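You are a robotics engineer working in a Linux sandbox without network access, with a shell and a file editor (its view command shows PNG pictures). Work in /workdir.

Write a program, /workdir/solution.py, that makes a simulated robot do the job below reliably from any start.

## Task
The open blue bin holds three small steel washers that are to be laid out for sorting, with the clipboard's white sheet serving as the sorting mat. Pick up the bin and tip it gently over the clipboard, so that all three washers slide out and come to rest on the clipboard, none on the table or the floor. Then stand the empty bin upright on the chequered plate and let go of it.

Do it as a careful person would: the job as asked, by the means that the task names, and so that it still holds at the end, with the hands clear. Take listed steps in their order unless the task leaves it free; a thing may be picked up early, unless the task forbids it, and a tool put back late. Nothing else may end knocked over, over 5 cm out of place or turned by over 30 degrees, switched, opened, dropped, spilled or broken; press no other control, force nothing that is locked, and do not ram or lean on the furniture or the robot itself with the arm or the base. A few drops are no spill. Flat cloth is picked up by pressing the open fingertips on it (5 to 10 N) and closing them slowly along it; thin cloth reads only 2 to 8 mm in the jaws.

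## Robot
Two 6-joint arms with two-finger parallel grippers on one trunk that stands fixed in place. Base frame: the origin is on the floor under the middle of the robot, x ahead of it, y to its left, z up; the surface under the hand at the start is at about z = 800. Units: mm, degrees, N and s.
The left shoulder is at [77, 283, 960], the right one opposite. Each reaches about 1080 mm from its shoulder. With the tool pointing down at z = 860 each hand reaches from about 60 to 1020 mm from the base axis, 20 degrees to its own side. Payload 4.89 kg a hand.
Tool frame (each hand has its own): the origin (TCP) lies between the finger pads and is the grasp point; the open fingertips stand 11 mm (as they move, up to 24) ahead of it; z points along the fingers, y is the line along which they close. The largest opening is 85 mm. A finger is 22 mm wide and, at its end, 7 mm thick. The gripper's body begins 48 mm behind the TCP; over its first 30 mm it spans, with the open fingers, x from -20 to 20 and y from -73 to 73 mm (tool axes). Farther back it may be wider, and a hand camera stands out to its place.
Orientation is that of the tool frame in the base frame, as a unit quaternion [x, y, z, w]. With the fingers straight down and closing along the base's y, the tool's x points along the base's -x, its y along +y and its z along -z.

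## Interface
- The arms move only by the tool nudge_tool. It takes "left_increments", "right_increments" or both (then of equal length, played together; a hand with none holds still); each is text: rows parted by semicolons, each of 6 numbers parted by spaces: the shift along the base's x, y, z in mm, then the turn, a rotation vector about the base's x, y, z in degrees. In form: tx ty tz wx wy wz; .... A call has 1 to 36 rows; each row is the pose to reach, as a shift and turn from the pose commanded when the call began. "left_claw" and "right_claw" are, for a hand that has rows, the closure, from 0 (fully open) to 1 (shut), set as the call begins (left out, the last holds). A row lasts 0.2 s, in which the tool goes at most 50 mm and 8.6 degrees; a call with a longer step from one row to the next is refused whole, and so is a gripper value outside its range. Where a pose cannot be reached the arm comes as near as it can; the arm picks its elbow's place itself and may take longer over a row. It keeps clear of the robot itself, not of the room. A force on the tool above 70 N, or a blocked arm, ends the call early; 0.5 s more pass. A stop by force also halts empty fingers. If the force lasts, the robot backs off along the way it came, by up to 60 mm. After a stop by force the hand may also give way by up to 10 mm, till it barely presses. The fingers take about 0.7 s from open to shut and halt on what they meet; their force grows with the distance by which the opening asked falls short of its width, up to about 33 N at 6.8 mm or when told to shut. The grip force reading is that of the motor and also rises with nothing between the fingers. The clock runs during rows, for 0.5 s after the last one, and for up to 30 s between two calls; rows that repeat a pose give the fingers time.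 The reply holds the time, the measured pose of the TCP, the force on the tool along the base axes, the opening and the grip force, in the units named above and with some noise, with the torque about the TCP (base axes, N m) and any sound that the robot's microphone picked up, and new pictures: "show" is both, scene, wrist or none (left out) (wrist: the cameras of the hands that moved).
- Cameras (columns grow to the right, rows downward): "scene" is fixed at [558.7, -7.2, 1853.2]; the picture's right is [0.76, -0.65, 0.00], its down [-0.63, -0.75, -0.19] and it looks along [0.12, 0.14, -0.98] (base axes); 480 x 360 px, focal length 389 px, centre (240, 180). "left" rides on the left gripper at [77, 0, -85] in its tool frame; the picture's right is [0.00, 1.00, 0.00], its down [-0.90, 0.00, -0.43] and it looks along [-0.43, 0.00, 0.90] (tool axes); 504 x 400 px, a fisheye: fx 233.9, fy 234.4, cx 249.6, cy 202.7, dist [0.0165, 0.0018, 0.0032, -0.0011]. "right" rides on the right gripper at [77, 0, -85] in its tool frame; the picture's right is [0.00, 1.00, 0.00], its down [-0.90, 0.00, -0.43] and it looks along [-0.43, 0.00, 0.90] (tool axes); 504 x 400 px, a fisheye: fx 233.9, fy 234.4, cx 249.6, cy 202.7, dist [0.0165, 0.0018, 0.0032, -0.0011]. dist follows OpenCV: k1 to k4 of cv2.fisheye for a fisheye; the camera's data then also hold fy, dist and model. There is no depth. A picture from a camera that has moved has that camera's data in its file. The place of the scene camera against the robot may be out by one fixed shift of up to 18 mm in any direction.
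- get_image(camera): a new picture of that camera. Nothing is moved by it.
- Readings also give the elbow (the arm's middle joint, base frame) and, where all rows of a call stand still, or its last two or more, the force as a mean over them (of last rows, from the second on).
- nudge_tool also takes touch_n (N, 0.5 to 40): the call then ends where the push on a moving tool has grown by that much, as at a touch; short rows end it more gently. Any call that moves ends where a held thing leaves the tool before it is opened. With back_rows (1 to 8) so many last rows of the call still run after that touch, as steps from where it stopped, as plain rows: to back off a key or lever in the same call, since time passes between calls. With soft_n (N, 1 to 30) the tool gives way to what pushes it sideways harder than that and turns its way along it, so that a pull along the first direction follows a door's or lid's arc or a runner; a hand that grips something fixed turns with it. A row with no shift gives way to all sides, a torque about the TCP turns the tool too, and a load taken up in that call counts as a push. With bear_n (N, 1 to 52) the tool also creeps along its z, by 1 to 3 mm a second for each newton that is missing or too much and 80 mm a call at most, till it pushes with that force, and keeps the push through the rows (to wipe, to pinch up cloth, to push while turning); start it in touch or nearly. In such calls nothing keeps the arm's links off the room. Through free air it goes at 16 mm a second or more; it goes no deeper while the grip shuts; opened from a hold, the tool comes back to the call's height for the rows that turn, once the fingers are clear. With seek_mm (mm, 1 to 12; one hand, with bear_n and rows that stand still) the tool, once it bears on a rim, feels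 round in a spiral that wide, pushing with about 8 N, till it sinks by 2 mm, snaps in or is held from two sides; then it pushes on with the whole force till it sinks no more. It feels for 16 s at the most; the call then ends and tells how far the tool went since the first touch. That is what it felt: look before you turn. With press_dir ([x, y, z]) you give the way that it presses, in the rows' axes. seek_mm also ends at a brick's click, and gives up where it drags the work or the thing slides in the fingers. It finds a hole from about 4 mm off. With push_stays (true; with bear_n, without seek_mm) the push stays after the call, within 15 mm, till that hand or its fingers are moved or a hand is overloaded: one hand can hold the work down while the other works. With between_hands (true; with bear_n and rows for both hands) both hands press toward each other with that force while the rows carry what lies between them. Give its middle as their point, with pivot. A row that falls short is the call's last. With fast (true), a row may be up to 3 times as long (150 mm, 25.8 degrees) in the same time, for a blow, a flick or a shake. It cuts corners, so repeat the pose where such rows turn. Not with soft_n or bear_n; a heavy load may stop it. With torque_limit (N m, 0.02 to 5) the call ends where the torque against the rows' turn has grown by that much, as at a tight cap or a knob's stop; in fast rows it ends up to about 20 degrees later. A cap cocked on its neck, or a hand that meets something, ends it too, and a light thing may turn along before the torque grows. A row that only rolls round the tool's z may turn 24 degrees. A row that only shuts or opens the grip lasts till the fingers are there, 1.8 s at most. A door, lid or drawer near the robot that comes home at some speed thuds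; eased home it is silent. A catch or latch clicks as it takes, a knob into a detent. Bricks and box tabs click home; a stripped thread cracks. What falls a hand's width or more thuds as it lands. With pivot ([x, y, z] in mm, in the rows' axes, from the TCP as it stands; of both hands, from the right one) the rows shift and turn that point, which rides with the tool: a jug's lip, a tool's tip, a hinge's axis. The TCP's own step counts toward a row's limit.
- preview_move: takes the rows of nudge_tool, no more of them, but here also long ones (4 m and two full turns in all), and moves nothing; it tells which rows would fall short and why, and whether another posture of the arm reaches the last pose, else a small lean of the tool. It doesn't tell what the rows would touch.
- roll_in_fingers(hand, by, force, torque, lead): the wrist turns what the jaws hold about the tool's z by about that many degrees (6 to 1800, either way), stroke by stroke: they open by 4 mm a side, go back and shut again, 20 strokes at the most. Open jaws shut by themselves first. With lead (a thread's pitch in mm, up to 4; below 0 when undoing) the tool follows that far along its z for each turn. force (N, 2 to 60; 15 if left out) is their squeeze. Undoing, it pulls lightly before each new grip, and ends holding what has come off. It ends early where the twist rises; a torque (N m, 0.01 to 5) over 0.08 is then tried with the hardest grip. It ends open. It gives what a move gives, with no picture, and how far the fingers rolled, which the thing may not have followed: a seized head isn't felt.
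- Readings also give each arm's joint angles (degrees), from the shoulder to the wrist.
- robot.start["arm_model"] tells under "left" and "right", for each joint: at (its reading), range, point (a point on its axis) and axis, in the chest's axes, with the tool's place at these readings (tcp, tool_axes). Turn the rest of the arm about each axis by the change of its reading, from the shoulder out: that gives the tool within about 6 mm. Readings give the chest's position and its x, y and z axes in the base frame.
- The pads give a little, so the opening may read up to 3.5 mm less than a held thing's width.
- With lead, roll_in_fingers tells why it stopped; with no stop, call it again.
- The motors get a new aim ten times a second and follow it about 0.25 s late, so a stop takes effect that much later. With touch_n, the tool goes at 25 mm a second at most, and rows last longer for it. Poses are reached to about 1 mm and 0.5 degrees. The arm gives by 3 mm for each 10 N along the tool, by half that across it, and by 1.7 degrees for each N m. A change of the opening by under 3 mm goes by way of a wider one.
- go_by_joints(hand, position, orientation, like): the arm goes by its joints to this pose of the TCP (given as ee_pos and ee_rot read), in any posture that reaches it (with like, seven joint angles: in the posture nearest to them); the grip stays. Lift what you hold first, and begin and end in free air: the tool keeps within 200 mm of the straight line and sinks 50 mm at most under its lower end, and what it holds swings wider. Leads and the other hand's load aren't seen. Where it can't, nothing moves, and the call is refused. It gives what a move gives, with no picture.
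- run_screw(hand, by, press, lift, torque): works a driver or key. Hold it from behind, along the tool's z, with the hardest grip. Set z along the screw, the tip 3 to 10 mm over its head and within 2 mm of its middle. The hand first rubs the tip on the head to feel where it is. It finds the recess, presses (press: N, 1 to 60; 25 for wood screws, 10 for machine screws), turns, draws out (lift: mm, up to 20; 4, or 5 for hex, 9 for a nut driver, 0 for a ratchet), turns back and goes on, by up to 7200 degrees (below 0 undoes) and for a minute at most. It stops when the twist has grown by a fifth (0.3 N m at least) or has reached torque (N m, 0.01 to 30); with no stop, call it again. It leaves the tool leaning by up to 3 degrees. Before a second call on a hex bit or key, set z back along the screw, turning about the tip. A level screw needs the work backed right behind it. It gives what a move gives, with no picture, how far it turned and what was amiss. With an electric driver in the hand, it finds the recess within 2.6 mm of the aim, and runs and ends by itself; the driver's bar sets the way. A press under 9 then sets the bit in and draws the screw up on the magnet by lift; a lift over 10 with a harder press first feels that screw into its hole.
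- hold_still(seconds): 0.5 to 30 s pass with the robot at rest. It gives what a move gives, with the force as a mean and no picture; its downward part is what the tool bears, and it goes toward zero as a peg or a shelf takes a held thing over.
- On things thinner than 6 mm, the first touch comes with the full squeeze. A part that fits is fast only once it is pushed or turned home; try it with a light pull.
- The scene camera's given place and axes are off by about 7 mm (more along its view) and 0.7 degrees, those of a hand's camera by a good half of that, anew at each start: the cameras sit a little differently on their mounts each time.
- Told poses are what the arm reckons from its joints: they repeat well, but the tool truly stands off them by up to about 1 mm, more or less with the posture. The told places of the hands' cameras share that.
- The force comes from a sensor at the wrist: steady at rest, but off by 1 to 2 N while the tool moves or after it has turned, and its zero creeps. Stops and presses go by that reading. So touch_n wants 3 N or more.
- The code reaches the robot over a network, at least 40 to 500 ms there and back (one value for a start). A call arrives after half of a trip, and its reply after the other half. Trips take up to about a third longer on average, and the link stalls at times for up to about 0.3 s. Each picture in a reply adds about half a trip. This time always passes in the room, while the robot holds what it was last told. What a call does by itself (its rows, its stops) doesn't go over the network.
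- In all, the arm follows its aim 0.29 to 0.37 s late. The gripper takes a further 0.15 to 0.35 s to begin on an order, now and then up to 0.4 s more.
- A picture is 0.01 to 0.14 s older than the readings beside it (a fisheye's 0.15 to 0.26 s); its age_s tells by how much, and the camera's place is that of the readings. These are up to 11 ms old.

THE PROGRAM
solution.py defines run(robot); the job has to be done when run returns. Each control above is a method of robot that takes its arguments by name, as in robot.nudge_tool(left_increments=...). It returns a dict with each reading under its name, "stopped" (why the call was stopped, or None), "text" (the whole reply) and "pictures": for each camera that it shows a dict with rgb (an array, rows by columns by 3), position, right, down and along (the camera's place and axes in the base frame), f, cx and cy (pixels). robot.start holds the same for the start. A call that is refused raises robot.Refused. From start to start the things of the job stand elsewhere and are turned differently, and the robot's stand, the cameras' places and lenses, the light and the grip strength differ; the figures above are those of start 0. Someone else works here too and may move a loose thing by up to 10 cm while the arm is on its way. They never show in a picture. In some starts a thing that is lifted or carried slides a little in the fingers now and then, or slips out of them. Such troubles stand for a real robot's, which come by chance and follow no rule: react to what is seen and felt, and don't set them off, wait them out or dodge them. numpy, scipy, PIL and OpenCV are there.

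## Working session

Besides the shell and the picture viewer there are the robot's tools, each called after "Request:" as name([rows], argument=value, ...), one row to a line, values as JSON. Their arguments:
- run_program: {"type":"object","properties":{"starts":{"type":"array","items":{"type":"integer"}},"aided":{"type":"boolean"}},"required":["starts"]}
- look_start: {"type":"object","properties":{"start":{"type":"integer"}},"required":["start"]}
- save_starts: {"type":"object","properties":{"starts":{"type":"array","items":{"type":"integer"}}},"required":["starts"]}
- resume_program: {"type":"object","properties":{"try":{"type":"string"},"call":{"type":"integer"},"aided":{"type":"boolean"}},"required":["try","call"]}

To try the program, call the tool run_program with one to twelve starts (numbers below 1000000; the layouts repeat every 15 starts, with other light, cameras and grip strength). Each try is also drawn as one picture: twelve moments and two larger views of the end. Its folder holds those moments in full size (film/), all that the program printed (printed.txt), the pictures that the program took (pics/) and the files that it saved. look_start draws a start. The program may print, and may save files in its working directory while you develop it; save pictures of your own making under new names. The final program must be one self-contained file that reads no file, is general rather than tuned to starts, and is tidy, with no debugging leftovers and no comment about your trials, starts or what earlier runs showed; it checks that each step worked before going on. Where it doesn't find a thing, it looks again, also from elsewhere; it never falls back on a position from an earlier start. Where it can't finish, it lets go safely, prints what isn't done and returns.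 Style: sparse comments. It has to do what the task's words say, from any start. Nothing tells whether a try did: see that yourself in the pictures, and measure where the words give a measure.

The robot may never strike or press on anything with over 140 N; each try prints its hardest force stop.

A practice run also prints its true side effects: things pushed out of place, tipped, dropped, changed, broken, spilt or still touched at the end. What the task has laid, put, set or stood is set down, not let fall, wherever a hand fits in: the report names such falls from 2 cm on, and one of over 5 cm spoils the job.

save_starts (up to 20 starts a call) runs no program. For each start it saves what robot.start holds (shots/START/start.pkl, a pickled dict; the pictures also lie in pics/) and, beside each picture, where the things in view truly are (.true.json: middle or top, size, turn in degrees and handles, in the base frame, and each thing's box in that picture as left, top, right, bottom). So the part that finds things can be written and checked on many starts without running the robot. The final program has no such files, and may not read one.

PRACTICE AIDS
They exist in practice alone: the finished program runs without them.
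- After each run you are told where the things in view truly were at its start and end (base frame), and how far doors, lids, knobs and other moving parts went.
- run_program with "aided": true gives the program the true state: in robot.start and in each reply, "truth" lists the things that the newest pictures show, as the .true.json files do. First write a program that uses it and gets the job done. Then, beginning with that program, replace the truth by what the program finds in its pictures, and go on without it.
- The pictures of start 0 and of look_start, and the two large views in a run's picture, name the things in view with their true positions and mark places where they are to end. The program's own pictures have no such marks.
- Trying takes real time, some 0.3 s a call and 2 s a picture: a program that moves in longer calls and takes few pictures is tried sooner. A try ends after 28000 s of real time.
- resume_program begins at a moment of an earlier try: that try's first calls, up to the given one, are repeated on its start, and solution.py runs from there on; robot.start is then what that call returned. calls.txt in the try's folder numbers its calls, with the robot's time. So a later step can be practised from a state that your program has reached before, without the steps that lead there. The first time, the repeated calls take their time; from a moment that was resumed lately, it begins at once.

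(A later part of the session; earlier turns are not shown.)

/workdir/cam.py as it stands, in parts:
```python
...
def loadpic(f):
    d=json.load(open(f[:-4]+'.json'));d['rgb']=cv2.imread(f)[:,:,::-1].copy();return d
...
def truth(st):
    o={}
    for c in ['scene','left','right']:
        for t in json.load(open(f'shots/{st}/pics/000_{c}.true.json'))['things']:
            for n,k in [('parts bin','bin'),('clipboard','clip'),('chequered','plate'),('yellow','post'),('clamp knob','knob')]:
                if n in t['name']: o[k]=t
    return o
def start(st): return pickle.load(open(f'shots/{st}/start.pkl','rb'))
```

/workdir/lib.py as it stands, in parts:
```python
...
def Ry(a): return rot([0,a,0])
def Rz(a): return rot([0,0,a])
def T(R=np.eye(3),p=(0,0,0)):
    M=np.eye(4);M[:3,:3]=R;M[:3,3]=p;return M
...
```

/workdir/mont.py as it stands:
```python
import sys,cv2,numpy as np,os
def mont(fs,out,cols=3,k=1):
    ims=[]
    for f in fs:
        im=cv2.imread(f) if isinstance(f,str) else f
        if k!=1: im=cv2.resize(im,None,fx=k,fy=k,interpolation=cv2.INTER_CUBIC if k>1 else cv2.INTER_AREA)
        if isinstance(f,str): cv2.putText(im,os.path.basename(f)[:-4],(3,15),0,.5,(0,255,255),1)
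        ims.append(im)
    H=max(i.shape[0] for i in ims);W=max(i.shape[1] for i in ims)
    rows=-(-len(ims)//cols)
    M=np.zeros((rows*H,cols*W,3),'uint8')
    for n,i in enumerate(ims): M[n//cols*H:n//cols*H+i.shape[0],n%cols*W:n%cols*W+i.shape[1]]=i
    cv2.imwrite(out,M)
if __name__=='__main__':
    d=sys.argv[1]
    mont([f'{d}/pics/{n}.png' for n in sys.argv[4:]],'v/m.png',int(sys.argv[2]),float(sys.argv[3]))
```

View /workdir/v/m.png

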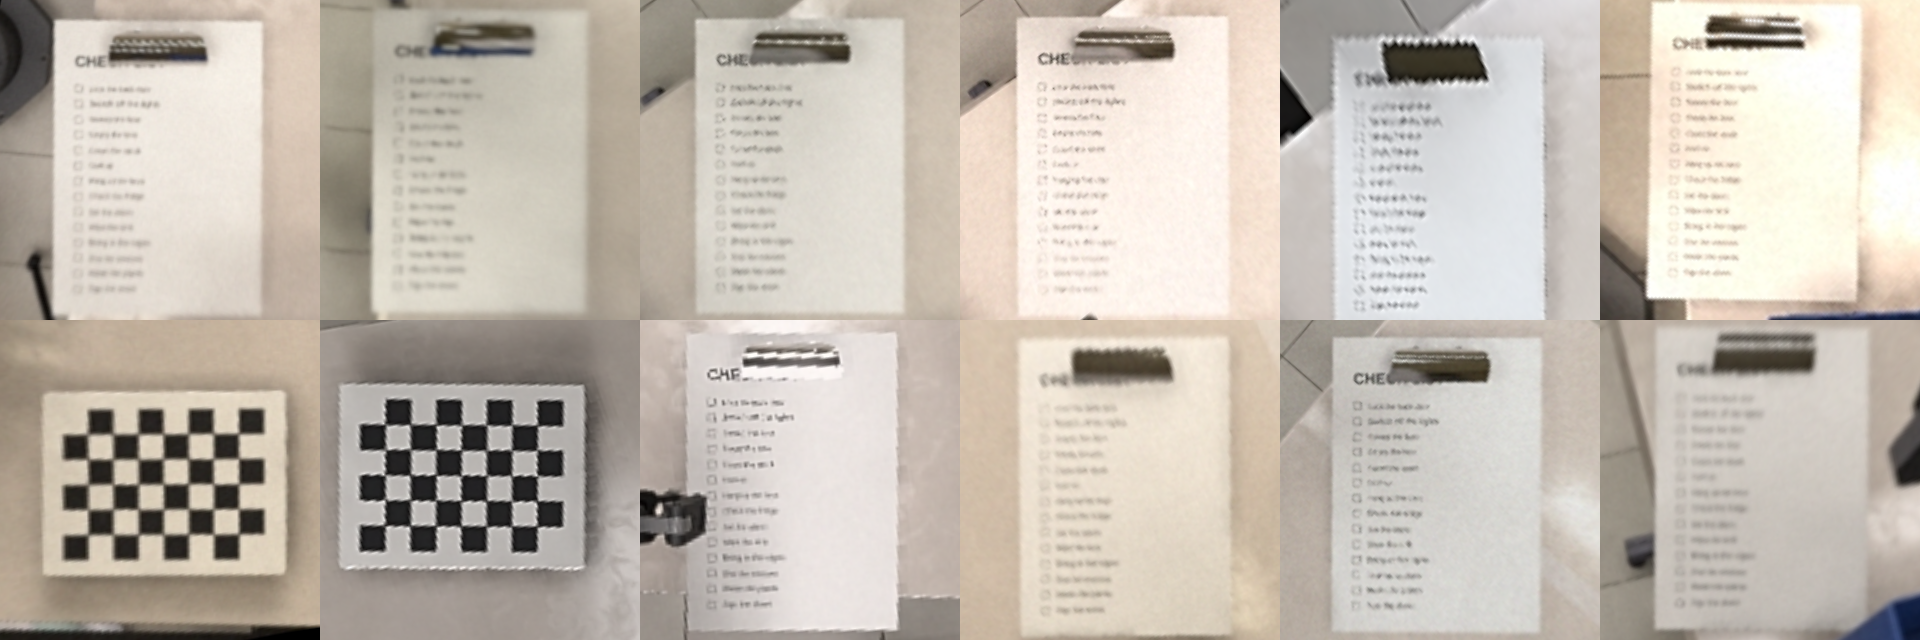

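```bash
mkdir -p /workdir/src && cd /workdir && cat > src/a_base.py <<'E'
"""Tip the washers out of the blue bin onto the clipboard, then stand the bin on the plate."""
import cv2
import numpy as np
from scipy.optimize import least_squares
from scipy.spatial.transform import Rotation

TABLE = 800.0
SHEET_TOP = TABLE + 5
PLATE_TOP = TABLE + 20
SHEET = np.array([105.0, 148.0])  # half sizes; the clip is at the +y end
CLIP = (-50.0, 50.0, 102.0, 137.0)
PLATE = np.array([122.0, 92.0])
SQUARE = 25.0
POST_RADIUS, POST_HEIGHT = 45.0, 192.0
WASHER_RADIUS = 12.0

# Bin frame: origin under its middle, x toward the low front wall, z up.
BIN_L, BIN_W, BIN_H = 117.0, 75.0, 125.0
LIP_H, EAR, WALL = 65.0, 8.0, 4.0
BIN_CORNERS = np.array([[x, y, z] for x in (-BIN_L, BIN_L) for y in (-BIN_W, BIN_W) for z in (0, BIN_H)])

HANDS = ("left", "right")
OUTWARD = {"left": 1, "right": -1}
DOWN = np.diag([-1.0, 1.0, -1.0])
inv = np.linalg.inv
norm = np.linalg.norm


def turn(axis, degrees):
    angle = np.radians(np.asarray(degrees, float))
    j, k = (axis + 1) % 3, (axis + 2) % 3
    R = np.zeros(angle.shape + (3, 3))
    R[..., axis, axis] = 1
    R[..., j, j] = R[..., k, k] = np.cos(angle)
    R[..., k, j] = np.sin(angle)
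    R[..., j, k] = -np.sin(angle)
    return R


def frame(R, p):
    R, p = np.asarray(R, float), np.asarray(p, float)
    P = np.zeros(np.broadcast_shapes(R.shape[:-2], p.shape[:-1]) + (4, 4))
    P[..., :3, :3], P[..., :3, 3], P[..., 3, 3] = R, p, 1
    return P


def shift(x=0.0, y=0.0, z=0.0):
    return frame(np.eye(3), [x, y, z])


def flat(x, y, z, yaw):
    return frame(turn(2, yaw), [x, y, z])


def apply(P, points):
    return np.asarray(points, float) @ np.swapaxes(P[..., :3, :3], -1, -2) + (P[..., None, :3, 3] if P.ndim > 2 else P[:3, 3])


def wrap(degrees, period=360):
    return (degrees + period / 2) % period - period / 2


def yaw_of(P):
    return np.degrees(np.arctan2(-P[0, 1], P[1, 1]))


def tilt_of(P):
    return np.degrees(np.arccos(np.clip(P[2, 2], -1, 1)))


def rotvec(A, B):
    return Rotation.from_matrix(B[:3, :3] @ A[:3, :3].T).as_rotvec(degrees=True)


def apart(A, B):
    return norm(B[:3, 3] - A[:3, 3]), norm(rotvec(A, B))


def line(A, B, mm=35.0, degrees=6.0):
    distance, angle = apart(A, B)
    count = int(np.ceil(max(1, distance / mm, angle / degrees)))
    t = np.arange(1, count + 1)[:, None] / count
    R = Rotation.from_rotvec(t * rotvec(A, B), degrees=True).as_matrix() @ A[:3, :3]
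    return frame(R, A[:3, 3] + t * (B[:3, 3] - A[:3, 3]))


E
cat > src/b_view.py <<'E'
def disc(radius):
    return cv2.getStructuringElement(cv2.MORPH_ELLIPSE, (2 * radius + 1, 2 * radius + 1))


def grow(mask, radius):
    return cv2.dilate(mask.astype(np.uint8), disc(radius)) > 0


class View:
    """One picture, its camera model, and masks of the bin's blue and of what hides the table."""

    def __init__(self, picture):
        self.rgb = np.asarray(picture["rgb"], np.float32)
        self.position = np.array(picture["position"], float)
        axes = np.array([picture["right"], picture["down"], picture["along"]], float).T
        self.axes = Rotation.from_matrix(axes).as_matrix()
        self.focal = np.array([picture["f"], picture.get("fy", picture["f"])], float)
        self.centre = np.array([picture["cx"], picture["cy"]], float)
        self.on_hand = picture.get("model") == "fisheye"
        self.dist = np.array(picture["dist"], float) if self.on_hand else None

        smooth = cv2.GaussianBlur(self.rgb, (0, 0), 0.8)
        grey = smooth.mean(2)
        self.white = np.percentile(grey, 85)
        pale = (grey > 0.75 * self.white) & (smooth.max(2) < 250)
        cast = np.median(smooth[pale], 0) if pale.sum() > 200 else np.ones(3)
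        self.colour = smooth * (cast.mean() / cast)
        r, g, b = self.colour.transpose(2, 0, 1)
        self.blue = (b - r > 0.38 * b + 4) & (b - g > 0.22 * b + 2)
        self.dark = (grey < 0.42 * self.white) & ~self.blue
        _, labels = cv2.connectedComponents(self.dark.astype(np.uint8))
        rim = np.unique(np.concatenate([labels[0], labels[-1], labels[:, 0], labels[:, -1]]))
        self.hidden = grow(np.isin(labels, rim[rim > 0]) | self.blue, 3)

    def distort(self, angle):
        return 1 + sum(k * angle ** (2 * i + 2) for i, k in enumerate(self.dist))

    def project(self, points):
        v = (np.asarray(points, float) - self.position) @ self.axes
        if not self.on_hand:
            return v[..., :2] / np.maximum(v[..., 2:], 1e-3) * self.focal + self.centre
        r = np.hypot(v[..., 0], v[..., 1]) + 1e-9
        angle = np.minimum(np.arctan2(r, v[..., 2]), 1.6)
        return v[..., :2] * (angle * self.distort(angle) / r)[..., None] * self.focal + self.centre

    def rays(self, pixels):
        m = (np.asarray(pixels, float) - self.centre) / self.focal
        if self.on_hand:
            angle = bent = norm(m, axis=-1, keepdims=True) + 1e-9
            for _ in range(5):
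                angle = bent / self.distort(angle)
            v = np.concatenate([m * np.sin(angle) / bent, np.cos(angle)], -1)
        else:
            v = np.concatenate([m, np.ones_like(m[..., :1])], -1)
        return v / norm(v, axis=-1, keepdims=True) @ self.axes.T

    def on_level(self, pixels, z):
        d = self.rays(pixels)
        return self.position + d * ((z - self.position[2]) / np.minimum(d[..., 2:], -1e-3))

    def sample(self, image, points, outside=0):
        uv = self.project(points).astype(np.float32)
        return cv2.remap(image.astype(np.float32), uv[..., 0], uv[..., 1], cv2.INTER_LINEAR,
                         borderMode=cv2.BORDER_CONSTANT, borderValue=outside)


def grid(half, step):
    """Points of a level square about the origin; x runs along the columns, y along the rows."""
    ticks = (np.arange(2 * round(half / step)) - round(half / step) + 0.5) * step
    x, y = np.meshgrid(ticks, ticks)
    return np.dstack([x, y, np.zeros_like(x)])


E
cat > src/c_flat.py <<'E'
CELL = 4.0


def coarse(layers):
    return cv2.resize(np.dstack(layers).astype(np.float32), None, fx=0.5, fy=0.5, interpolation=cv2.INTER_AREA)


def top_view(view, points):
    grey = view.sample(view.rgb.mean(2), points)
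    steep = (view.position[2] - points[..., 2]) > 0.3 * norm(points - view.position, axis=-1)
    return grey + 8, (view.sample(view.hidden, points, 1) < 0.1) & steep


def within(points, x0, x1, y0, y1):
    x, y = points[..., 0], points[..., 1]
    return ((x > x0) & (x < x1) & (y > y0) & (y < y1)).astype(np.float32)


class Sheet:
    """The clipboard from above: a pale outline, the clip, a column of print and a blank rest."""
    level, reach, period = SHEET_TOP, 192, 360

    @staticmethod
    def features(view, points):
        grey, seen = top_view(view, points)
        soft = np.log(cv2.GaussianBlur(grey, (0, 0), 1.5))
        gy, gx = np.gradient(soft)
        size = np.sqrt(gx ** 2 + gy ** 2 + 0.006 ** 2)
        fine = cv2.GaussianBlur(grey, (0, 0), 0.8)
        ink = 1 - fine / cv2.morphologyEx(fine, cv2.MORPH_CLOSE, np.ones((7, 7)))
        metal = 1 - fine / cv2.morphologyEx(fine, cv2.MORPH_CLOSE, np.ones((25, 25)))
        seen = ~grow(~seen, 3)
        layers = gx / size, gy / size, np.clip((ink - 0.02) / 0.05, 0, 1) - 0.1, np.clip((metal - 0.1) / 0.3, 0, 1) - 0.15
        return coarse([layer * seen for layer in layers]), seen

    @staticmethod
    def pattern(local):
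        def softened(x0, x1, y0, y1):
            return cv2.GaussianBlur(within(local, x0, x1, y0, y1), (0, 0), 1.5)

        w, h = SHEET
        gy, gx = np.gradient(softened(-w, w, -h, h))
        clip = within(local, *CLIP)
        text = within(local, -85, -22, -125, 85)
        blank = within(local, 8, w - 10, -h + 10, 92) + within(local, -w + 10, 8, -h + 10, -130)
        plain = within(local, -w + 8, w - 8, -h + 8, 92)
        return coarse([gx / 250, gy / 250, text / 2000 - blank / 3000, clip / 1400 - plain / 3500])


class Plate:
    """The plate from above: a chequer of 8 by 6 squares in a white border."""
    level, reach, period = PLATE_TOP, 160, 180

    @staticmethod
    def features(view, points):
        grey, seen = top_view(view, points)
        grey = cv2.GaussianBlur(grey, (0, 0), 1.0)
        black = np.clip((0.8 - grey / cv2.dilate(grey, np.ones((17, 17)))) / 0.3, 0, 1)
        return coarse([(black - 0.25) * seen]), seen

    @staticmethod
    def pattern(local):
        board = within(local, -4 * SQUARE, 4 * SQUARE, -3 * SQUARE, 3 * SQUARE)
        squares = np.floor(local[..., :2] / SQUARE).sum(-1) % 2
        border = within(local, -PLATE[0], PLATE[0], -PLATE[1], PLATE[1]) - board
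        return coarse([(board * (2 * squares - 1) - 0.7 * border) / 1000])


def match_flat(kind, views, centre, radius, yaws):
    """Best pose within radius of centre; the scene camera's vote is allowed its larger error."""
    origin = np.array([centre[0], centre[1], kind.level])
    radius = CELL * round(radius / CELL)
    points = grid(radius + kind.reach, CELL / 2) + origin
    layers = [(view.on_hand, kind.features(view, points)[0]) for view in views]
    stencil = grid(kind.reach, CELL / 2)
    best = -np.inf, None, None
    for yaw in yaws:
        pattern = kind.pattern(stencil @ turn(2, yaw))
        votes = []
        for on_hand, features in layers:
            vote = cv2.matchTemplate(features, pattern, cv2.TM_CCORR)
            loose = cv2.dilate(vote, disc(1 if on_hand else 7))
            votes.append(0.5 * (vote + loose) if on_hand else 0.05 * vote + 0.95 * loose)
        _, score, _, (column, row) = cv2.minMaxLoc(sum(votes))
        if score > best[0]:
            x, y = origin[:2] + CELL * np.array([column, row]) - radius
            best = score, flat(x, y, kind.level, yaw), [vote[row, column] for vote in votes]
    return best


def find_flat(kind, views, centre, radius):
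    _, pose, _ = match_flat(kind, views, centre, radius, np.arange(0, kind.period, 4))
    return match_flat(kind, views, pose[:2, 3], 32, yaw_of(pose) + np.arange(-3, 4))


E
cat > build.sh <<'E'
cat src/a_*.py src/b_*.py src/c_*.py src/d_*.py src/e_*.py src/f_*.py src/g_*.py 2>/dev/null > sol.py
E
sh build.sh; cat > t_flat.py <<'E'
from sol import *
from cam import start,truth
import time,sys
for st in range(int(sys.argv[1]),int(sys.argv[2])):
    s=start(st);t=truth(st);V=[View(s['pictures'][c]) for c in ['scene','left','right']]
    o=f'{st:3d}'
    for kind,k in [(Sheet,'clip'),(Plate,'plate')]:
        t0=time.time()
        sc,P,v=find_flat(kind,V,(750,0),650)
        e=P[:2,3]-t[k]['centre'][:2]
        o+=' | %s %.2f [%s] err %4.0f %4.0f yaw %3.0f %.1fs'%(k,sc,' '.join('%5.2f'%x for x in v),*e,wrap(yaw_of(P)-t[k]['yaw'],kind.period),time.time()-t0)
    print(o)
E
python3 t_flat.py 0 15
```

```text
  0 | clip 2.19 [ 0.72  0.76  0.71] err   -5   -8 yaw   0 7.9s | plate 1.39 [ 0.85  0.47  0.07] err   -6   -1 yaw   0 0.9s
  1 | clip 2.21 [ 0.76  0.74  0.72] err   -7   -9 yaw   0 8.2s | plate 1.85 [ 0.78  0.83  0.24] err  -12   -5 yaw   0 1.3s
  2 | clip 2.13 [ 0.70  0.75  0.69] err    0   -4 yaw  -0 8.1s | plate 1.74 [ 0.84  0.74  0.16] err    2    2 yaw   0 1.1s
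  3 | clip 2.25 [ 0.75  0.78  0.73] err    0   -9 yaw   0 8.1s | plate 2.45 [ 0.85  0.84  0.77] err   -2   -3 yaw   0 1.1s
  4 | clip 2.14 [ 0.64  0.76  0.74] err  -11    1 yaw   0 9.9s | plate 1.59 [ 0.84  0.73  0.02] err  -19   -4 yaw  -1 1.3s
  5 | clip 2.08 [ 0.73  0.71  0.63] err    3    6 yaw   0 8.0s | plate 1.92 [ 0.88  0.84  0.21] err    5    1 yaw   1 0.7s
  6 | clip 1.98 [ 0.79  0.72  0.47] err    4   -3 yaw   0 7.1s | plate 1.73 [ 0.80  0.87  0.06] err    2    0 yaw   0 0.9s
  7 | clip 2.21 [ 0.77  0.71  0.74] err   -9   -6 yaw   0 8.4s | plate 1.91 [ 0.85  0.51  0.55] err   -5    4 yaw   0 1.2s
  8 | clip 2.15 [ 0.73  0.68  0.74] err    2   -4 yaw   0 9.3s | plate 1.43 [ 0.83  0.58  0.02] err  -14    6 yaw   0 1.8s
  9 | clip 2.05 [ 0.60  0.70  0.75] err   -3   -3 yaw   0 10.8s | plate 1.75 [ 0.84  0.84  0.07] err   -3   -3 yaw   0 1.3s
 10 | clip 2.02 [ 0.59  0.77  0.67] err   -5    7 yaw  -0 10.3s | plate 2.12 [ 0.84  0.79  0.49] err   -2    2 yaw   0 1.3s
 11 | clip 2.37 [ 0.78  0.81  0.77] err    1   -5 yaw   0 10.0s | plate 1.72 [ 0.84  0.79  0.10] err   -7   -1 yaw   1 1.8s
 12 | clip 2.03 [ 0.74  0.47  0.82] err   -5   -4 yaw  -0 12.3s | plate 2.49 [ 0.80  0.83  0.86] err   -3   -2 yaw   0 1.8s
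 13 | clip 1.96 [ 0.69  0.76  0.51] err   -1    0 yaw   0 11.1s | plate 1.66 [ 0.84  0.83 -0.01] err  -10    1 yaw   0 1.4s
 14 | clip 2.20 [ 0.71  0.80  0.69] err    1   -3 yaw   0 8.8s | plate 1.83 [ 0.78  0.79  0.25] err    3    3 yaw  -1 1.0s
```

```bash
cd /workdir && python3 - <<'E'
s=open('src/c_flat.py').read()
old=s[s.index("def match_flat"):s.index("def find_flat")]
new='''def match_flat(kind, views, centre, radius, yaws):
    """Best pose within radius of centre; the scene camera's vote is allowed its larger error."""
    steps = round(radius / CELL)
    points = grid(steps * CELL + kind.reach, CELL / 2) + [centre[0], centre[1], kind.level]
    size = (fft.next_fast_len(len(points) // 2, real=True),) * 2
    spectra = [fft.rfft2(kind.features(view, points), size) for view in views]
    stencil = grid(kind.reach, CELL / 2)
    best = -np.inf, None, None
    for yaw in yaws:
        pattern = fft.rfft2(kind.pattern(stencil @ turn(2, yaw)), size).conj()
        votes, total = [], 0
        for view, spectrum in zip(views, spectra):
            vote = fft.irfft2((spectrum * pattern).sum(0), size)[:2 * steps + 1, :2 * steps + 1]
            loose = cv2.dilate(vote, disc(1 if view.on_hand else 7))
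            total = total + loose + (0.5 if view.on_hand else 0.05) * (vote - loose)
            votes.append(loose)
        _, score, _, (column, row) = cv2.minMaxLoc(total)
        if score > best[0]:
            x, y = centre + CELL * (np.array([column, row]) - steps)
            best = score, flat(x, y, kind.level, yaw), [vote[row, column] for vote in votes]
    return best


'''
s=s.replace(old,new)
s=s.replace("return cv2.resize(np.dstack(layers).astype(np.float32), None, fx=0.5, fy=0.5, interpolation=cv2.INTER_AREA)","return np.array([cv2.resize(layer.astype(np.float32), None, fx=0.5, fy=0.5, interpolation=cv2.INTER_AREA)\n                     for layer in layers])")
s=s.replace("for layer in layers]), seen","for layer in layers])").replace("* seen]), seen","* seen])")
open('src/c_flat.py','w').write(s)
s=open('src/a_base.py').read()
s=s.replace("from scipy.optimize","from scipy import fft\nfrom scipy.optimize")
open('src/a_base.py','w').write(s)
E
cat > src/d_bin.py <<'E'
BOX_EDGES = np.array([(i, i | bit) for i in range(8) for bit in (1, 2, 4) if not i & bit])
GAP_W = BIN_W - EAR
NOTCH = np.array([[BIN_L, -GAP_W, BIN_H], [BIN_L, -GAP_W, LIP_H], [BIN_L, GAP_W, LIP_H], [BIN_L, GAP_W, BIN_H]])
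MOUTH = np.array([[BIN_L, -1, BIN_H], [-BIN_L, -1, BIN_H], [-BIN_L, 1, BIN_H], [BIN_L, 1, BIN_H]]) * [1, BIN_W - WALL, 1]
LABEL = np.array([[BIN_L, y, z] for y, z in ((-55, 31), (-55, 56), (55, 56), (55, 31), (-55, 31))])


def outside_chain(chain, eye, rays):
    normals = np.cross(chain[:-1] - eye, chain[1:] - eye)
    normals *= (-np.sign(normals @ (chain.mean(0) - eye)) / norm(normals, axis=1))[:, None]
    return (rays @ normals.T).max(1)


def outside_bin(pose, eye, rays):
    """Angle by which each ray misses the bin's blue; below zero where it hits."""
    eye, rays = (eye - pose[:3, 3]) @ pose[:3, :3], rays @ pose[:3, :3]
    corners = BIN_CORNERS - eye
    normals = np.cross(corners[BOX_EDGES[:, 0]], corners[BOX_EDGES[:, 1]])
    normals *= (-np.sign(normals @ corners.mean(0)) / norm(normals, axis=1))[:, None]
    outline = normals[(normals @ corners.T).max(1) < 1e-6]
    if len(outline) == 0:
        return np.full(len(rays), -1.0)
    miss = (rays @ outline.T).max(1)
    if (eye[2] > BIN_H) != (eye[0] > BIN_L):
        miss = np.maximum(miss, -np.maximum(outside_chain(NOTCH, eye, rays), outside_chain(MOUTH, eye, rays)))
    if eye[0] > BIN_L:
        miss = np.maximum(miss, -outside_chain(LABEL, eye, rays))
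    return miss


class Outline:
    """Rays along the border between blue and background near a place, and rays to either side of it."""

    def __init__(self, view, near, radius=260.0):
        self.eye, self.focal, self.on_hand = view.position, view.focal[0], view.on_hand
        count, labels, stats, _ = cv2.connectedComponentsWithStats(view.blue.astype(np.uint8))
        blue = np.isin(labels, [i for i in range(1, count) if stats[i, cv2.CC_STAT_AREA] > 60])
        r, _, b = view.colour.transpose(2, 0, 1)
        clear = (b - r < 0.15 * b) & ~view.dark
        border = blue & grow(~blue, 1) & grow(clear, 3) & ~grow(view.dark & ~grow(blue, 1), 2)
        far = norm(near - self.eye)
        widest = np.sqrt(1 - (radius / far) ** 2) if far > radius else -1

        def pick(mask, most):
            rays = view.rays(np.argwhere(mask)[:, ::-1])
            rays = rays[rays @ (near - self.eye) / far > widest]
            return rays[::1 + len(rays) // most]

        self.border = pick(border, 300)
        self.inner = pick(blue & ~grow(~blue, 1), 800)
        self.outer = pick(clear & grow(blue, 25), 1500)

    def error(self, pose, eye):
        return outside_bin(pose, eye, self.border) * self.focal + 1.0


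def fit_bin(outlines, guess, freedom):
    """Fit the bin to the outlines; freedom is the spread allowed for its shift and turn in its own axes."""
    outlines = [o for o in outlines if len(o.border) > 25]
    if not outlines:
        return guess, 0.0
    slack = np.array([[2.0 if o.on_hand else 14.0] for o in outlines]) * (len(outlines) > 1)

    def unpack(u):
        step = u[:6] * freedom
        pose = guess @ frame(Rotation.from_rotvec(step[3:], degrees=True).as_matrix(), step[:3])
        return pose, [o.eye for o in outlines] + u[6:].reshape(-1, 3) * slack

    def residuals(u, scale):
        pose, eyes = unpack(u)
        e = np.concatenate([o.error(pose, eye) for o, eye in zip(outlines, eyes)]) / scale
        return np.concatenate([0.5 * np.sign(e) * np.sqrt(np.log1p(e * e)), u])

    u = np.zeros(6 + 3 * len(outlines))
    for scale in (8.0, 3.0, 1.2):
        u = least_squares(residuals, u, args=(scale,), method="lm", max_nfev=12 * len(u), xtol=1e-3, ftol=1e-3).x
    pose, eyes = unpack(u)
    border, inner, outer = [], [], []
    for o, eye in zip(outlines, eyes):
        border.append(np.abs(o.error(pose, eye)) < 2.5)
        inner.append(outside_bin(pose, eye, o.inner) * o.focal < 1)
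        outer.append(outside_bin(pose, eye, o.outer) * o.focal > -2)
    border, inner, outer = (np.concatenate(hits).mean() for hits in (border, inner, outer))
    return pose, float(border * inner * outer ** 2)


ON_TABLE = np.array([60, 60, 0.3, 0.05, 0.05, 25])


def blobs_on_table(view, mask, z, least, most):
    """Middles of the patches whose area, seen at height z, lies in the given range."""
    _, labels, stats, middles = cv2.connectedComponentsWithStats(mask.astype(np.uint8))
    found = []
    for area, middle in zip(stats[1:, cv2.CC_STAT_AREA], middles[1:]):
        p = view.on_level(middle, z)
        size = area * (norm(p - view.position) / view.focal[0]) ** 2
        if area > 60 and least < size < most and 150 < p[0] < 1350 and abs(p[1]) < 950:
            found.append((size, p))
    return [p for _, p in sorted(found, key=lambda item: -item[0])]


def find_bin(views):
    places = []
    for view in views:
        for p in blobs_on_table(view, grow(view.blue, 1), TABLE + BIN_H / 2, 9000, 110000):
            if all(norm(p - q) > 90 for q in places):
                places.append(p)
    best = None, 0.0
    for p in places[:4]:
        outlines = [Outline(view, p) for view in views]
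        fits = [fit_bin(outlines, flat(p[0], p[1], TABLE, yaw), ON_TABLE) for yaw in (0, 45, 90, 135)]
        pose, quality = max(fits, key=lambda fit: fit[1])
        turned = fit_bin(outlines, pose @ flat(0, 0, 0, 180), ON_TABLE)
        best = max(best, (pose, quality), turned, key=lambda fit: fit[1])
    return best


E
sh build.sh; cat > t_bin.py <<'E'
from sol import *
from cam import start,truth
import time,sys
for st in range(int(sys.argv[1]),int(sys.argv[2])):
    s=start(st);t=truth(st)['bin'];V=[View(s['pictures'][c]) for c in ['scene','left','right']]
    t0=time.time()
    P,q=find_bin(V);t1=time.time()-t0
    O=[Outline(v,P[:3,3]+[0,0,60]) for v in V]
    q2=fit_bin(O,P@flat(0,0,0,180),ON_TABLE)[1]
    print(st,'q %.2f flip %.2f'%(q,q2),(P[:2,3]-t['centre'][:2]).round(1),'%.1f'%wrap(yaw_of(P)-t['yaw']+90),'%.1fs'%t1,[len(o.border) for o in O],['%.2f'%fit_bin([o],P,ON_TABLE)[1] for o in O])
E
python3 t_bin.py 0 15; python3 t_flat.py 0 2
```

```text
0 q 0.92 flip 0.62 [-3.2  1.5] -0.1 1.2s [244, 108, 280] ['1.00', '0.88', '0.62']
1 q 0.90 flip 0.66 [ 3.2 -4.6] 0.3 1.1s [177, 116, 282] ['0.91', '0.93', '0.89']
2 q 0.96 flip 0.79 [ 7.4 -6.1] -0.3 1.3s [198, 172, 168] ['0.99', '0.85', '1.00']
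3 q 0.99 flip 0.79 [ 3.  -6.6] 0.1 1.2s [257, 226, 181] ['0.98', '1.00', '0.97']
4 q 1.00 flip 0.83 [ 1.9 -7.4] -0.0 1.2s [285, 120, 185] ['1.00', '0.90', '1.00']
5 q 0.99 flip 0.74 [ 3.  -4.2] -0.2 1.4s [215, 245, 185] ['0.97', '1.00', '0.99']
6 q 0.99 flip 0.42 [ 3.5 -2.2] 0.9 1.2s [244, 151, 212] ['0.98', '0.92', '0.86']
7 q 0.84 flip 0.60 [ 0.5 -0.3] -0.0 1.0s [151, 253, 261] ['0.74', '0.84', '0.82']
8 q 0.88 flip 0.63 [ 5.8 -0.1] 0.7 1.2s [281, 256, 239] ['0.85', '0.74', '0.87']
9 q 0.92 flip 0.71 [ 4.6 -1.7] 0.2 1.0s [205, 174, 175] ['0.98', '0.82', '0.98']
10 q 0.88 flip 0.63 [ 1.8 -4.1] 0.0 1.2s [141, 227, 227] ['0.98', '0.98', '0.70']
11 q 0.95 flip 0.54 [ 2.  -4.7] 0.4 1.6s [173, 154, 176] ['0.96', '0.83', '0.96']
12 q 0.93 flip 0.83 [-0.4  0.9] -0.5 1.0s [241, 144, 204] ['0.84', '0.96', '1.00']
13 q 0.75 flip 0.48 [6.8 0.4] -0.1 1.4s [285, 234, 232] ['0.72', '0.82', '0.77']
14 q 0.96 flip 0.63 [3.7 2.4] 0.0 1.5s [284, 97, 298] ['1.00', '0.94', '0.97']
  0 | clip 2.19 [ 0.72  0.76  0.71] err   -5   -8 yaw   0 2.4s | plate 1.39 [ 0.88  0.47  0.07] err   -6   -1 yaw   0 1.7s
  1 | clip 2.21 [ 0.77  0.75  0.75] err   -7   -9 yaw   0 3.3s | plate 1.85 [ 0.84  0.83  0.28] err  -12   -5 yaw   0 2.2s
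```

```bash
cd /workdir && cat > viz.py <<'E'
from sol import *
from cam import loadpic,start,truth
from mont import mont
def overlay(v,P,k=2,O=None):
    im=cv2.resize(v.rgb[:,:,::-1].astype('uint8'),None,fx=k,fy=k,interpolation=cv2.INTER_CUBIC)
    h,w=im.shape[:2]
    uv=(np.dstack(np.meshgrid(np.arange(w),np.arange(h)))+.5)/k-.5
    m=(outside_bin(P,v.position,v.rays(uv).reshape(-1,3))<0).reshape(h,w)
    im[m&grow(~m,1)]=(0,255,0)
    if O is not None:
        for p in v.project(v.position+O.border*100): cv2.circle(im,tuple(int(x) for x in (p+.5)*k),1,(0,0,255),-1)
    return im
E
python3 - <<'E'
from viz import *
np.set_printoptions(precision=1,suppress=True)
import lib
ims=[]
FREE=np.array([20,20,20,10,10,10.])
B=flat(730,-119,800,0)
for n in ['001_right','002_right','008_left','009_left','010_left']:
    v=View(loadpic(f'runs/003_start0/pics/{n}.png'));O=Outline(v,B[:3,3]+[0,0,60])
    for fr in [ON_TABLE,FREE]:
        P,q=fit_bin([O],B,fr);print(n,'%.2f'%q,P[:3,3]-B[:3,3],rotvec(B,P))
    if n in['001_right','009_left']: ims.append(overlay(v,P,1.5,O))
def pour(th,yaw=45):
    R=lib.Rz(yaw)@lib.Ry(th)
    pts=np.array([[117.5,0,0],[117.5,0,125]])@R.T
    lip=R@[117.5,0,65]
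    return lib.T(R,np.r_[np.array([579,144])-lip[:2],(835 if th<80 else 820)-pts[:,2].min()])
for n,th in zip(range(14,38,2),[15,25,35,45,60,90,100,105,110,115,120,125]):
    v=View(loadpic(f'runs/003_start0/pics/{n:03d}_left.png'));B=pour(th);O=Outline(v,apply(B,[0,0,60]))
    P,q=fit_bin([O],B,FREE);D=inv(B)@P;print(th,'%.2f'%q,apply(P,[0,0,62.5]),D[:3,3],rotvec(np.eye(4),D),len(O.border))
    if th in[25,100]: ims.append(overlay(v,P,1.5,O))
for st,c,box in [(6,'scene',(60,100,312,300)),(12,'left',(130,130,382,330))]:
    V=[View(start(st)['pictures'][c])];P,q=find_bin(V);im=overlay(V[0],P,3,Outline(V[0],P[:3,3]))
    ims.append(im[box[1]*3:box[3]*3,box[0]*3:box[2]*3])
mont(ims,'v/m.png',3,0.85)
E
grep want runs/003_start0/printed.txt | cut -c30-80 | tr '\n' ' '
```

```text
001_right 0.42 [ 3.1  5.7 -0.2] [-0.   0.   0.3]
001_right 0.99 [ -3.    1.2 -14.2] [-0.   0.1  0.2]
002_right 0.36 [ 1.8 -3.1 -0.3] [-0.   0.   1.1]
002_right 0.92 [  4.6   1.9 -10.8] [-0.3 -1.4  0.3]
008_left 0.57 [ 0.1  2.4 -0.3] [0.  0.  0.3]
008_left 0.91 [ 4.4 -1.1 -7.5] [-1.7  0.3  0. ]
009_left 0.47 [-0.4  2.3 -0.4] [0.  0.  0.1]
009_left 0.86 [ 4.5  0.9 -6.3] [-0.7  0.2  0. ]
010_left 0.37 [ 0.3  3.1 -0.5] [ 0.   0.  -0.5]
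010_left 0.72 [ 5.2 -0.2 -5.9] [-1.6  0.7 -0.7]
15 0.76 [499.5  69.4 916.9] [ 7.   3.4 -7.2] [-0.   0.2 -0.4] 200
25 0.84 [501.7  73.4 931.9] [ 6.3  5.6 -7.3] [0.8 0.3 0.4] 289
35 0.96 [509.4  81.4 940.9] [ 8.   3.1 -7.9] [-1.7  2.5 -2.5] 293
45 0.99 [517.   88.7 948.1] [ 8.4  3.  -8.6] [-1.6  2.7 -2.8] 282
60 0.96 [532.6 101.3 954.5] [ 9.1  2.2 -8.5] [-0.4  1.4 -0.9] 279
90 0.66 [565.3 156.5 934.6] [-1.2 19.1  1.8] [ 0.4  3.8 -3.8] 167
100 0.65 [579.3 161.9 927.8] [12.8 14.  -1.3] [ 1.   6.1 -7.6] 165
105 0.77 [590.4 161.8 944.7] [ 6.2  7.1 -5.8] [2.4 0.5 0.3] 232
110 0.76 [593.9 168.2 944.4] [ 6.7  5.5 -6.9] [-1.1  3.4 -3.1] 152
115 0.65 [599.9 175.5 945.9] [ 7.   6.6 -6.3] [-0.8  3.4 -3.2] 243
120 0.55 [613.2 179.7 961.7] [  0.3   2.  -10.4] [ 0.7 -3.9  5.7] 287
125 0.49 [623.7 184.7 966.6] [ -1.8  -1.9 -12. ] [ 0.2 -6.7 10.4] 185
] [([498.0, 63.0, 924.0], 135.0, 15)] ] [([502.0, 68.0, 940.0], 135.0, 25)] ] [([509.0, 74.0, 952.0], 134.0, 35)] ] [([518.0, 83.0, 960.0], 134.0, 45)] ] [([535.0, 100.0, 967.0], 134.0, 60)] ] [([575.0, 141.0, 937.0], 133.0, 90)] ] [([591.0, 155.0, 947.0], 133.0, 100)] ] [([598.0, 164.0, 950.0], 134.0, 105)] ] [([605.0, 169.0, 953.0], 133.0, 110)] ] [([611.0, 176.0, 954.0], 133.0, 115)] ] [([618.0, 183.0, 954.0], 133.0, 119)] ] [([625.0, 190.0, 953.0], 134.0, 125)] 
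```

View /workdir/v/m.png

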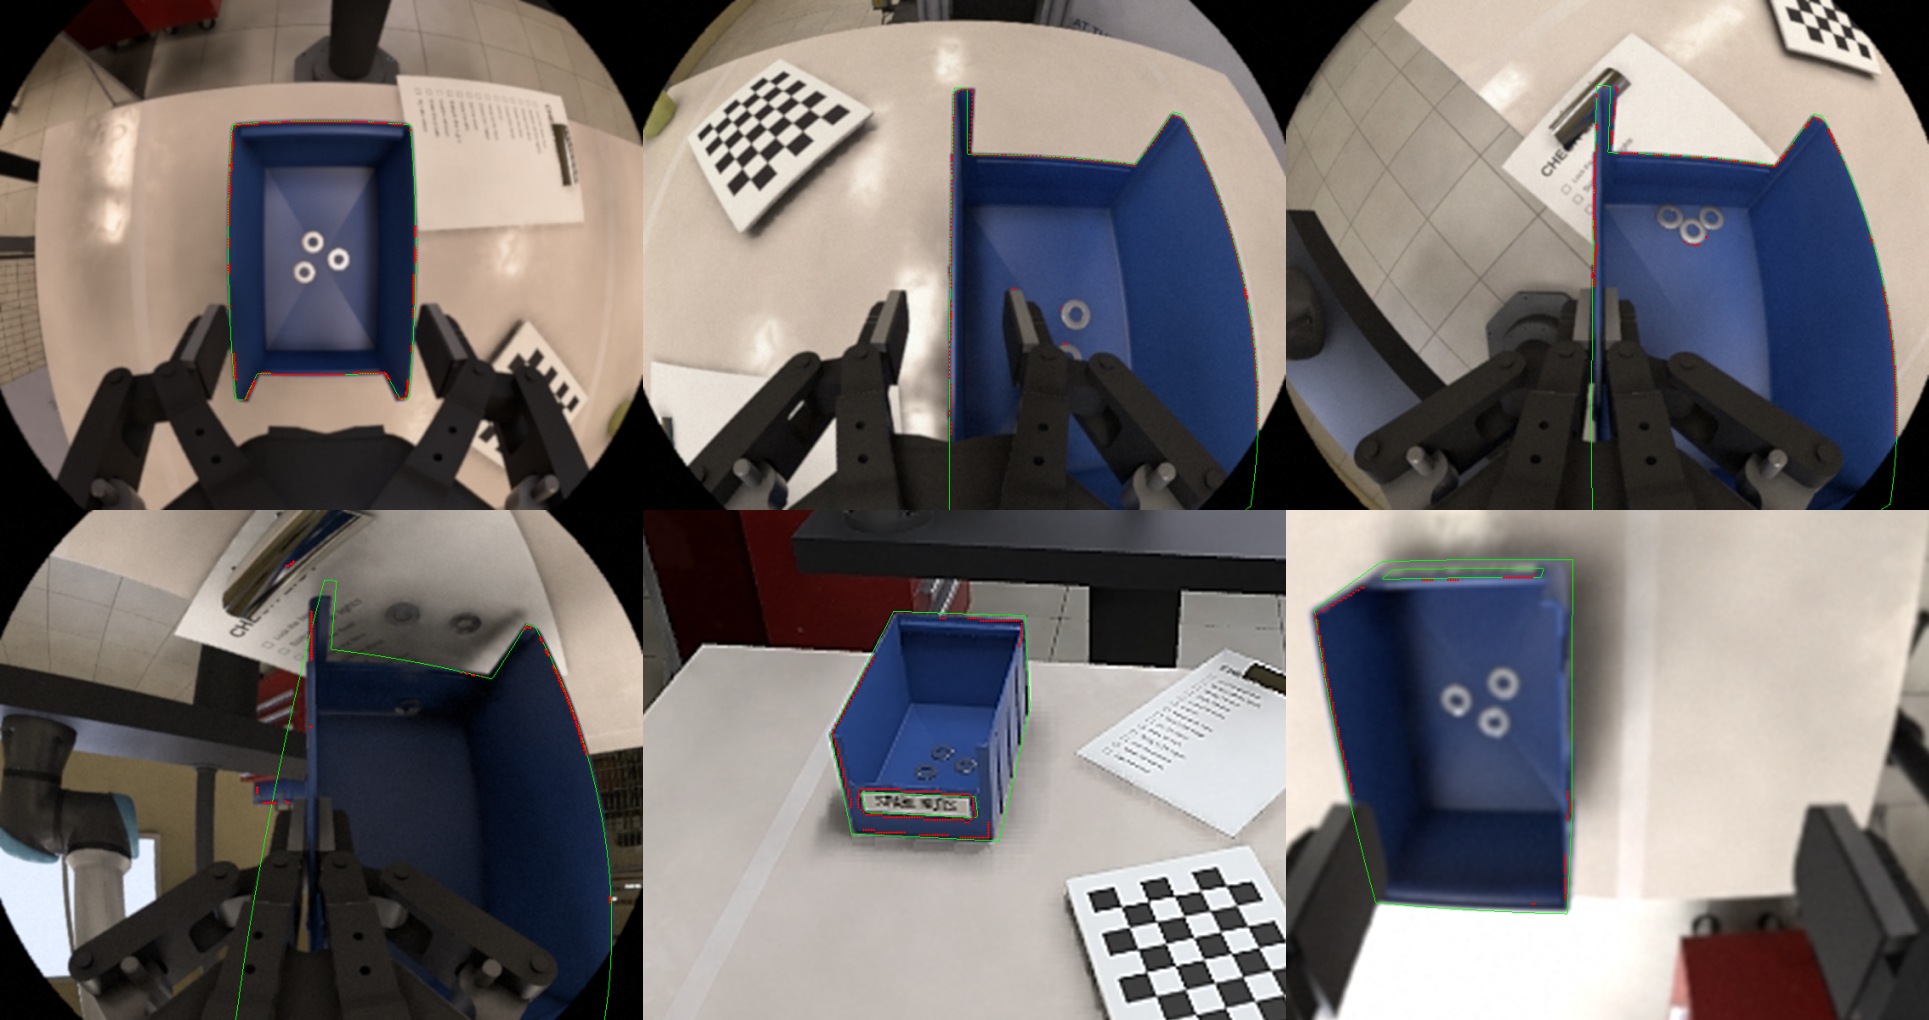

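```bash
cd /workdir && python3 - <<'E'
s=open('src/b_view.py').read()
old=s[s.index("        r, g, b = self.colour"):s.index("    def distort")]
new='''        r, g, b = self.colour.transpose(2, 0, 1)
        tint = b - (r + g) / 2
        core = (tint > 0.24 * b + 2) & (b - g > 0.5 * (b - r)) & (b - r > 0.7 * (b - g))
        core = cv2.morphologyEx(core.astype(np.uint8), cv2.MORPH_OPEN, disc(1)).astype(np.float32)
        level = cv2.blur(tint * core, (7, 7)) / (cv2.blur(core, (7, 7)) + 1e-6)
        self.blue = ~grow(core == 0, 2) | (grow(core, 2) & (tint > 0.5 * level))
        self.plain = tint < 0.15 * b + 1
        self.dark = (grey < 0.42 * self.white) & ~self.blue
        if gripper is None:
            _, labels = cv2.connectedComponents(self.dark.astype(np.uint8))
            rim = np.unique(np.concatenate([labels[0], labels[-1], labels[:, 0], labels[:, -1]]))
            self.gripper, self.unsure = np.isin(labels, rim[rim > 0]), self.dark
        else:
            self.gripper = self.unsure = gripper
        self.hidden = grow(self.gripper | self.blue, 3)

'''
s=s.replace(old,new).replace("def __init__(self, picture):","def __init__(self, picture, gripper=None):")
open('src/b_view.py','w').write(s)
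s=open('src/d_bin.py').read()
old=s[s.index("        r, _, b = view.colour"):s.index("        far = norm")]
new='''        clear = view.plain & ~view.unsure & ~view.blue
        border = blue & grow(~blue, 1) & grow(clear, 3) & ~grow(view.unsure & ~grow(blue, 1), 2)
'''
s=s.replace(old,new).replace("self.focal + 1.0","self.focal + 0.5")
s=s.replace("def fit_bin(outlines, guess, freedom):","def fit_bin(outlines, guess, freedom, pivot=(0, 0, 0)):")
s=s.replace("""        pose = guess @ frame(Rotation.from_rotvec(step[3:], degrees=True).as_matrix(), step[:3])
""","""        R = Rotation.from_rotvec(step[3:], degrees=True).as_matrix()
        pose = guess @ frame(R, step[:3] + pivot - R @ pivot)
""")
open('src/d_bin.py','w').write(s)
E
sh build.sh; cat > t_cal.py <<'E'
from viz import *
import sol
np.set_printoptions(precision=1,suppress=True)
data=[]
for st in range(0,45):
    s=start(st);t=truth(st)['bin'];B=flat(*t['centre'][:2],800,t['yaw']-90)
    for c in ['left','right']:
        O=Outline(View(s['pictures'][c]),B[:3,3]+[0,0,60])
        if len(O.border)>100: data.append((O,B))
B=flat(730,-119,800,0)
for n in ['001_right','002_right','008_left','009_left']:
    v=View(loadpic(f'runs/003_start0/pics/{n}.png'));data+=[(Outline(v,B[:3,3]+[0,0,60]),B)]*3
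def setp(p):
    xb,xf,wt,wb,H,lip,gap,xfb,xbb=p
    sol.BIN_CORNERS=np.array([[[[xbb,xb],[xfb,xf]][i][k],j*[wb,wt][k],[0,H][k]] for i in (0,1) for j in (-1,1) for k in (0,1)])
    sol.NOTCH=np.array([[xf,-gap,H],[xf,-gap,lip],[xf,gap,lip],[xf,gap,H]])
    sol.MOUTH=np.array([[xf,-wt+4,H],[xb,-wt+4,H],[xb,wt-4,H],[xf,wt-4,H]])
p=np.array([-117,117,75,75,125,65,67,117,-117.])
offs=np.zeros((len(data),6))
def res(i,o,sc):
    O,B=data[i];R=Rotation.from_rotvec(o[3:]*0.25,degrees=True).as_matrix()
    e=(sol.outside_bin(B,O.eye+o[:3]*2.3,O.border@R.T)*O.focal+.5)/sc
    return 0.5*np.sign(e)*np.sqrt(np.log1p(e*e))
for it,sc in enumerate([3,2,1.2,1.2,1.2,1.2,1.2,1.2]):
    setp(p);H=np.zeros((9,9));g=np.zeros(9);tot=0
    for i in range(len(data)):
        setp(p)
        r=least_squares(lambda o:np.r_[res(i,o,sc),o],offs[i],method='lm',max_nfev=60);offs[i]=r.x
        r0=r.fun;Jo=r.jac;Jp=[]
        for k in range(9):
            setp(p+np.eye(9)[k]*.05);Jp.append((np.r_[res(i,r.x,sc),r.x]-r0)/.05)
        Jp=np.array(Jp).T;Jp-=Jo@np.linalg.lstsq(Jo,Jp,rcond=None)[0]
        H+=Jp.T@Jp;g+=Jp.T@r0;tot+=r0@r0
    p-=np.linalg.solve(H+np.eye(9)*2,g);print(p,tot,offs.mean(0),offs.std(0))
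E
python3 t_cal.py
```

```text
[-116.4  116.8   74.6   72.1  123.4   65.4   65.1  116.  -115.8] 2317.965664526413 [-0.3  0.1  0.2  0.1  0.1  0.1] [0.5 0.8 0.9 0.6 0.5 0.4]
[-116.2  116.5   74.7   71.   123.4   66.3   63.9  114.6 -115.3] 2568.3693918704193 [-0.   0.1  0.1  0.1  0.1  0.1] [0.6 0.8 1.  0.7 0.6 0.5]
[-116.1  116.2   74.8   70.4  124.    67.3   63.4  113.3 -114.9] 3255.0488516005644 [0.1 0.  0.1 0.1 0.  0.1] [0.7 0.8 1.2 0.7 0.6 0.6]
[-116.1  116.    74.8   70.2  124.2   67.8   63.2  112.5 -114.8] 3210.2326924515723 [ 0.1  0.   0.2  0.  -0.1  0.1] [0.7 0.8 1.3 0.7 0.6 0.6]
[-116.2  115.8   74.8   70.1  124.3   68.1   63.1  112.1 -114.8] 3201.5183220385907 [ 0.1 -0.   0.2  0.  -0.1  0.1] [0.7 0.8 1.3 0.7 0.6 0.6]
[-116.3  115.6   74.7   70.   124.4   68.2   63.1  111.8 -114.9] 3199.0051071534117 [ 0.1 -0.   0.2  0.  -0.1  0.1] [0.7 0.8 1.3 0.7 0.6 0.6]
[-116.3  115.6   74.7   70.   124.4   68.2   63.1  111.7 -114.9] 3198.0111023561885 [ 0.1 -0.   0.2  0.  -0.1  0.1] [0.7 0.8 1.3 0.7 0.6 0.6]
[-116.3  115.5   74.7   70.   124.4   68.2   63.1  111.6 -114.9] 3197.596415743149 [ 0.1 -0.   0.2  0.  -0.1  0.1] [0.7 0.8 1.3 0.7 0.6 0.6]
```

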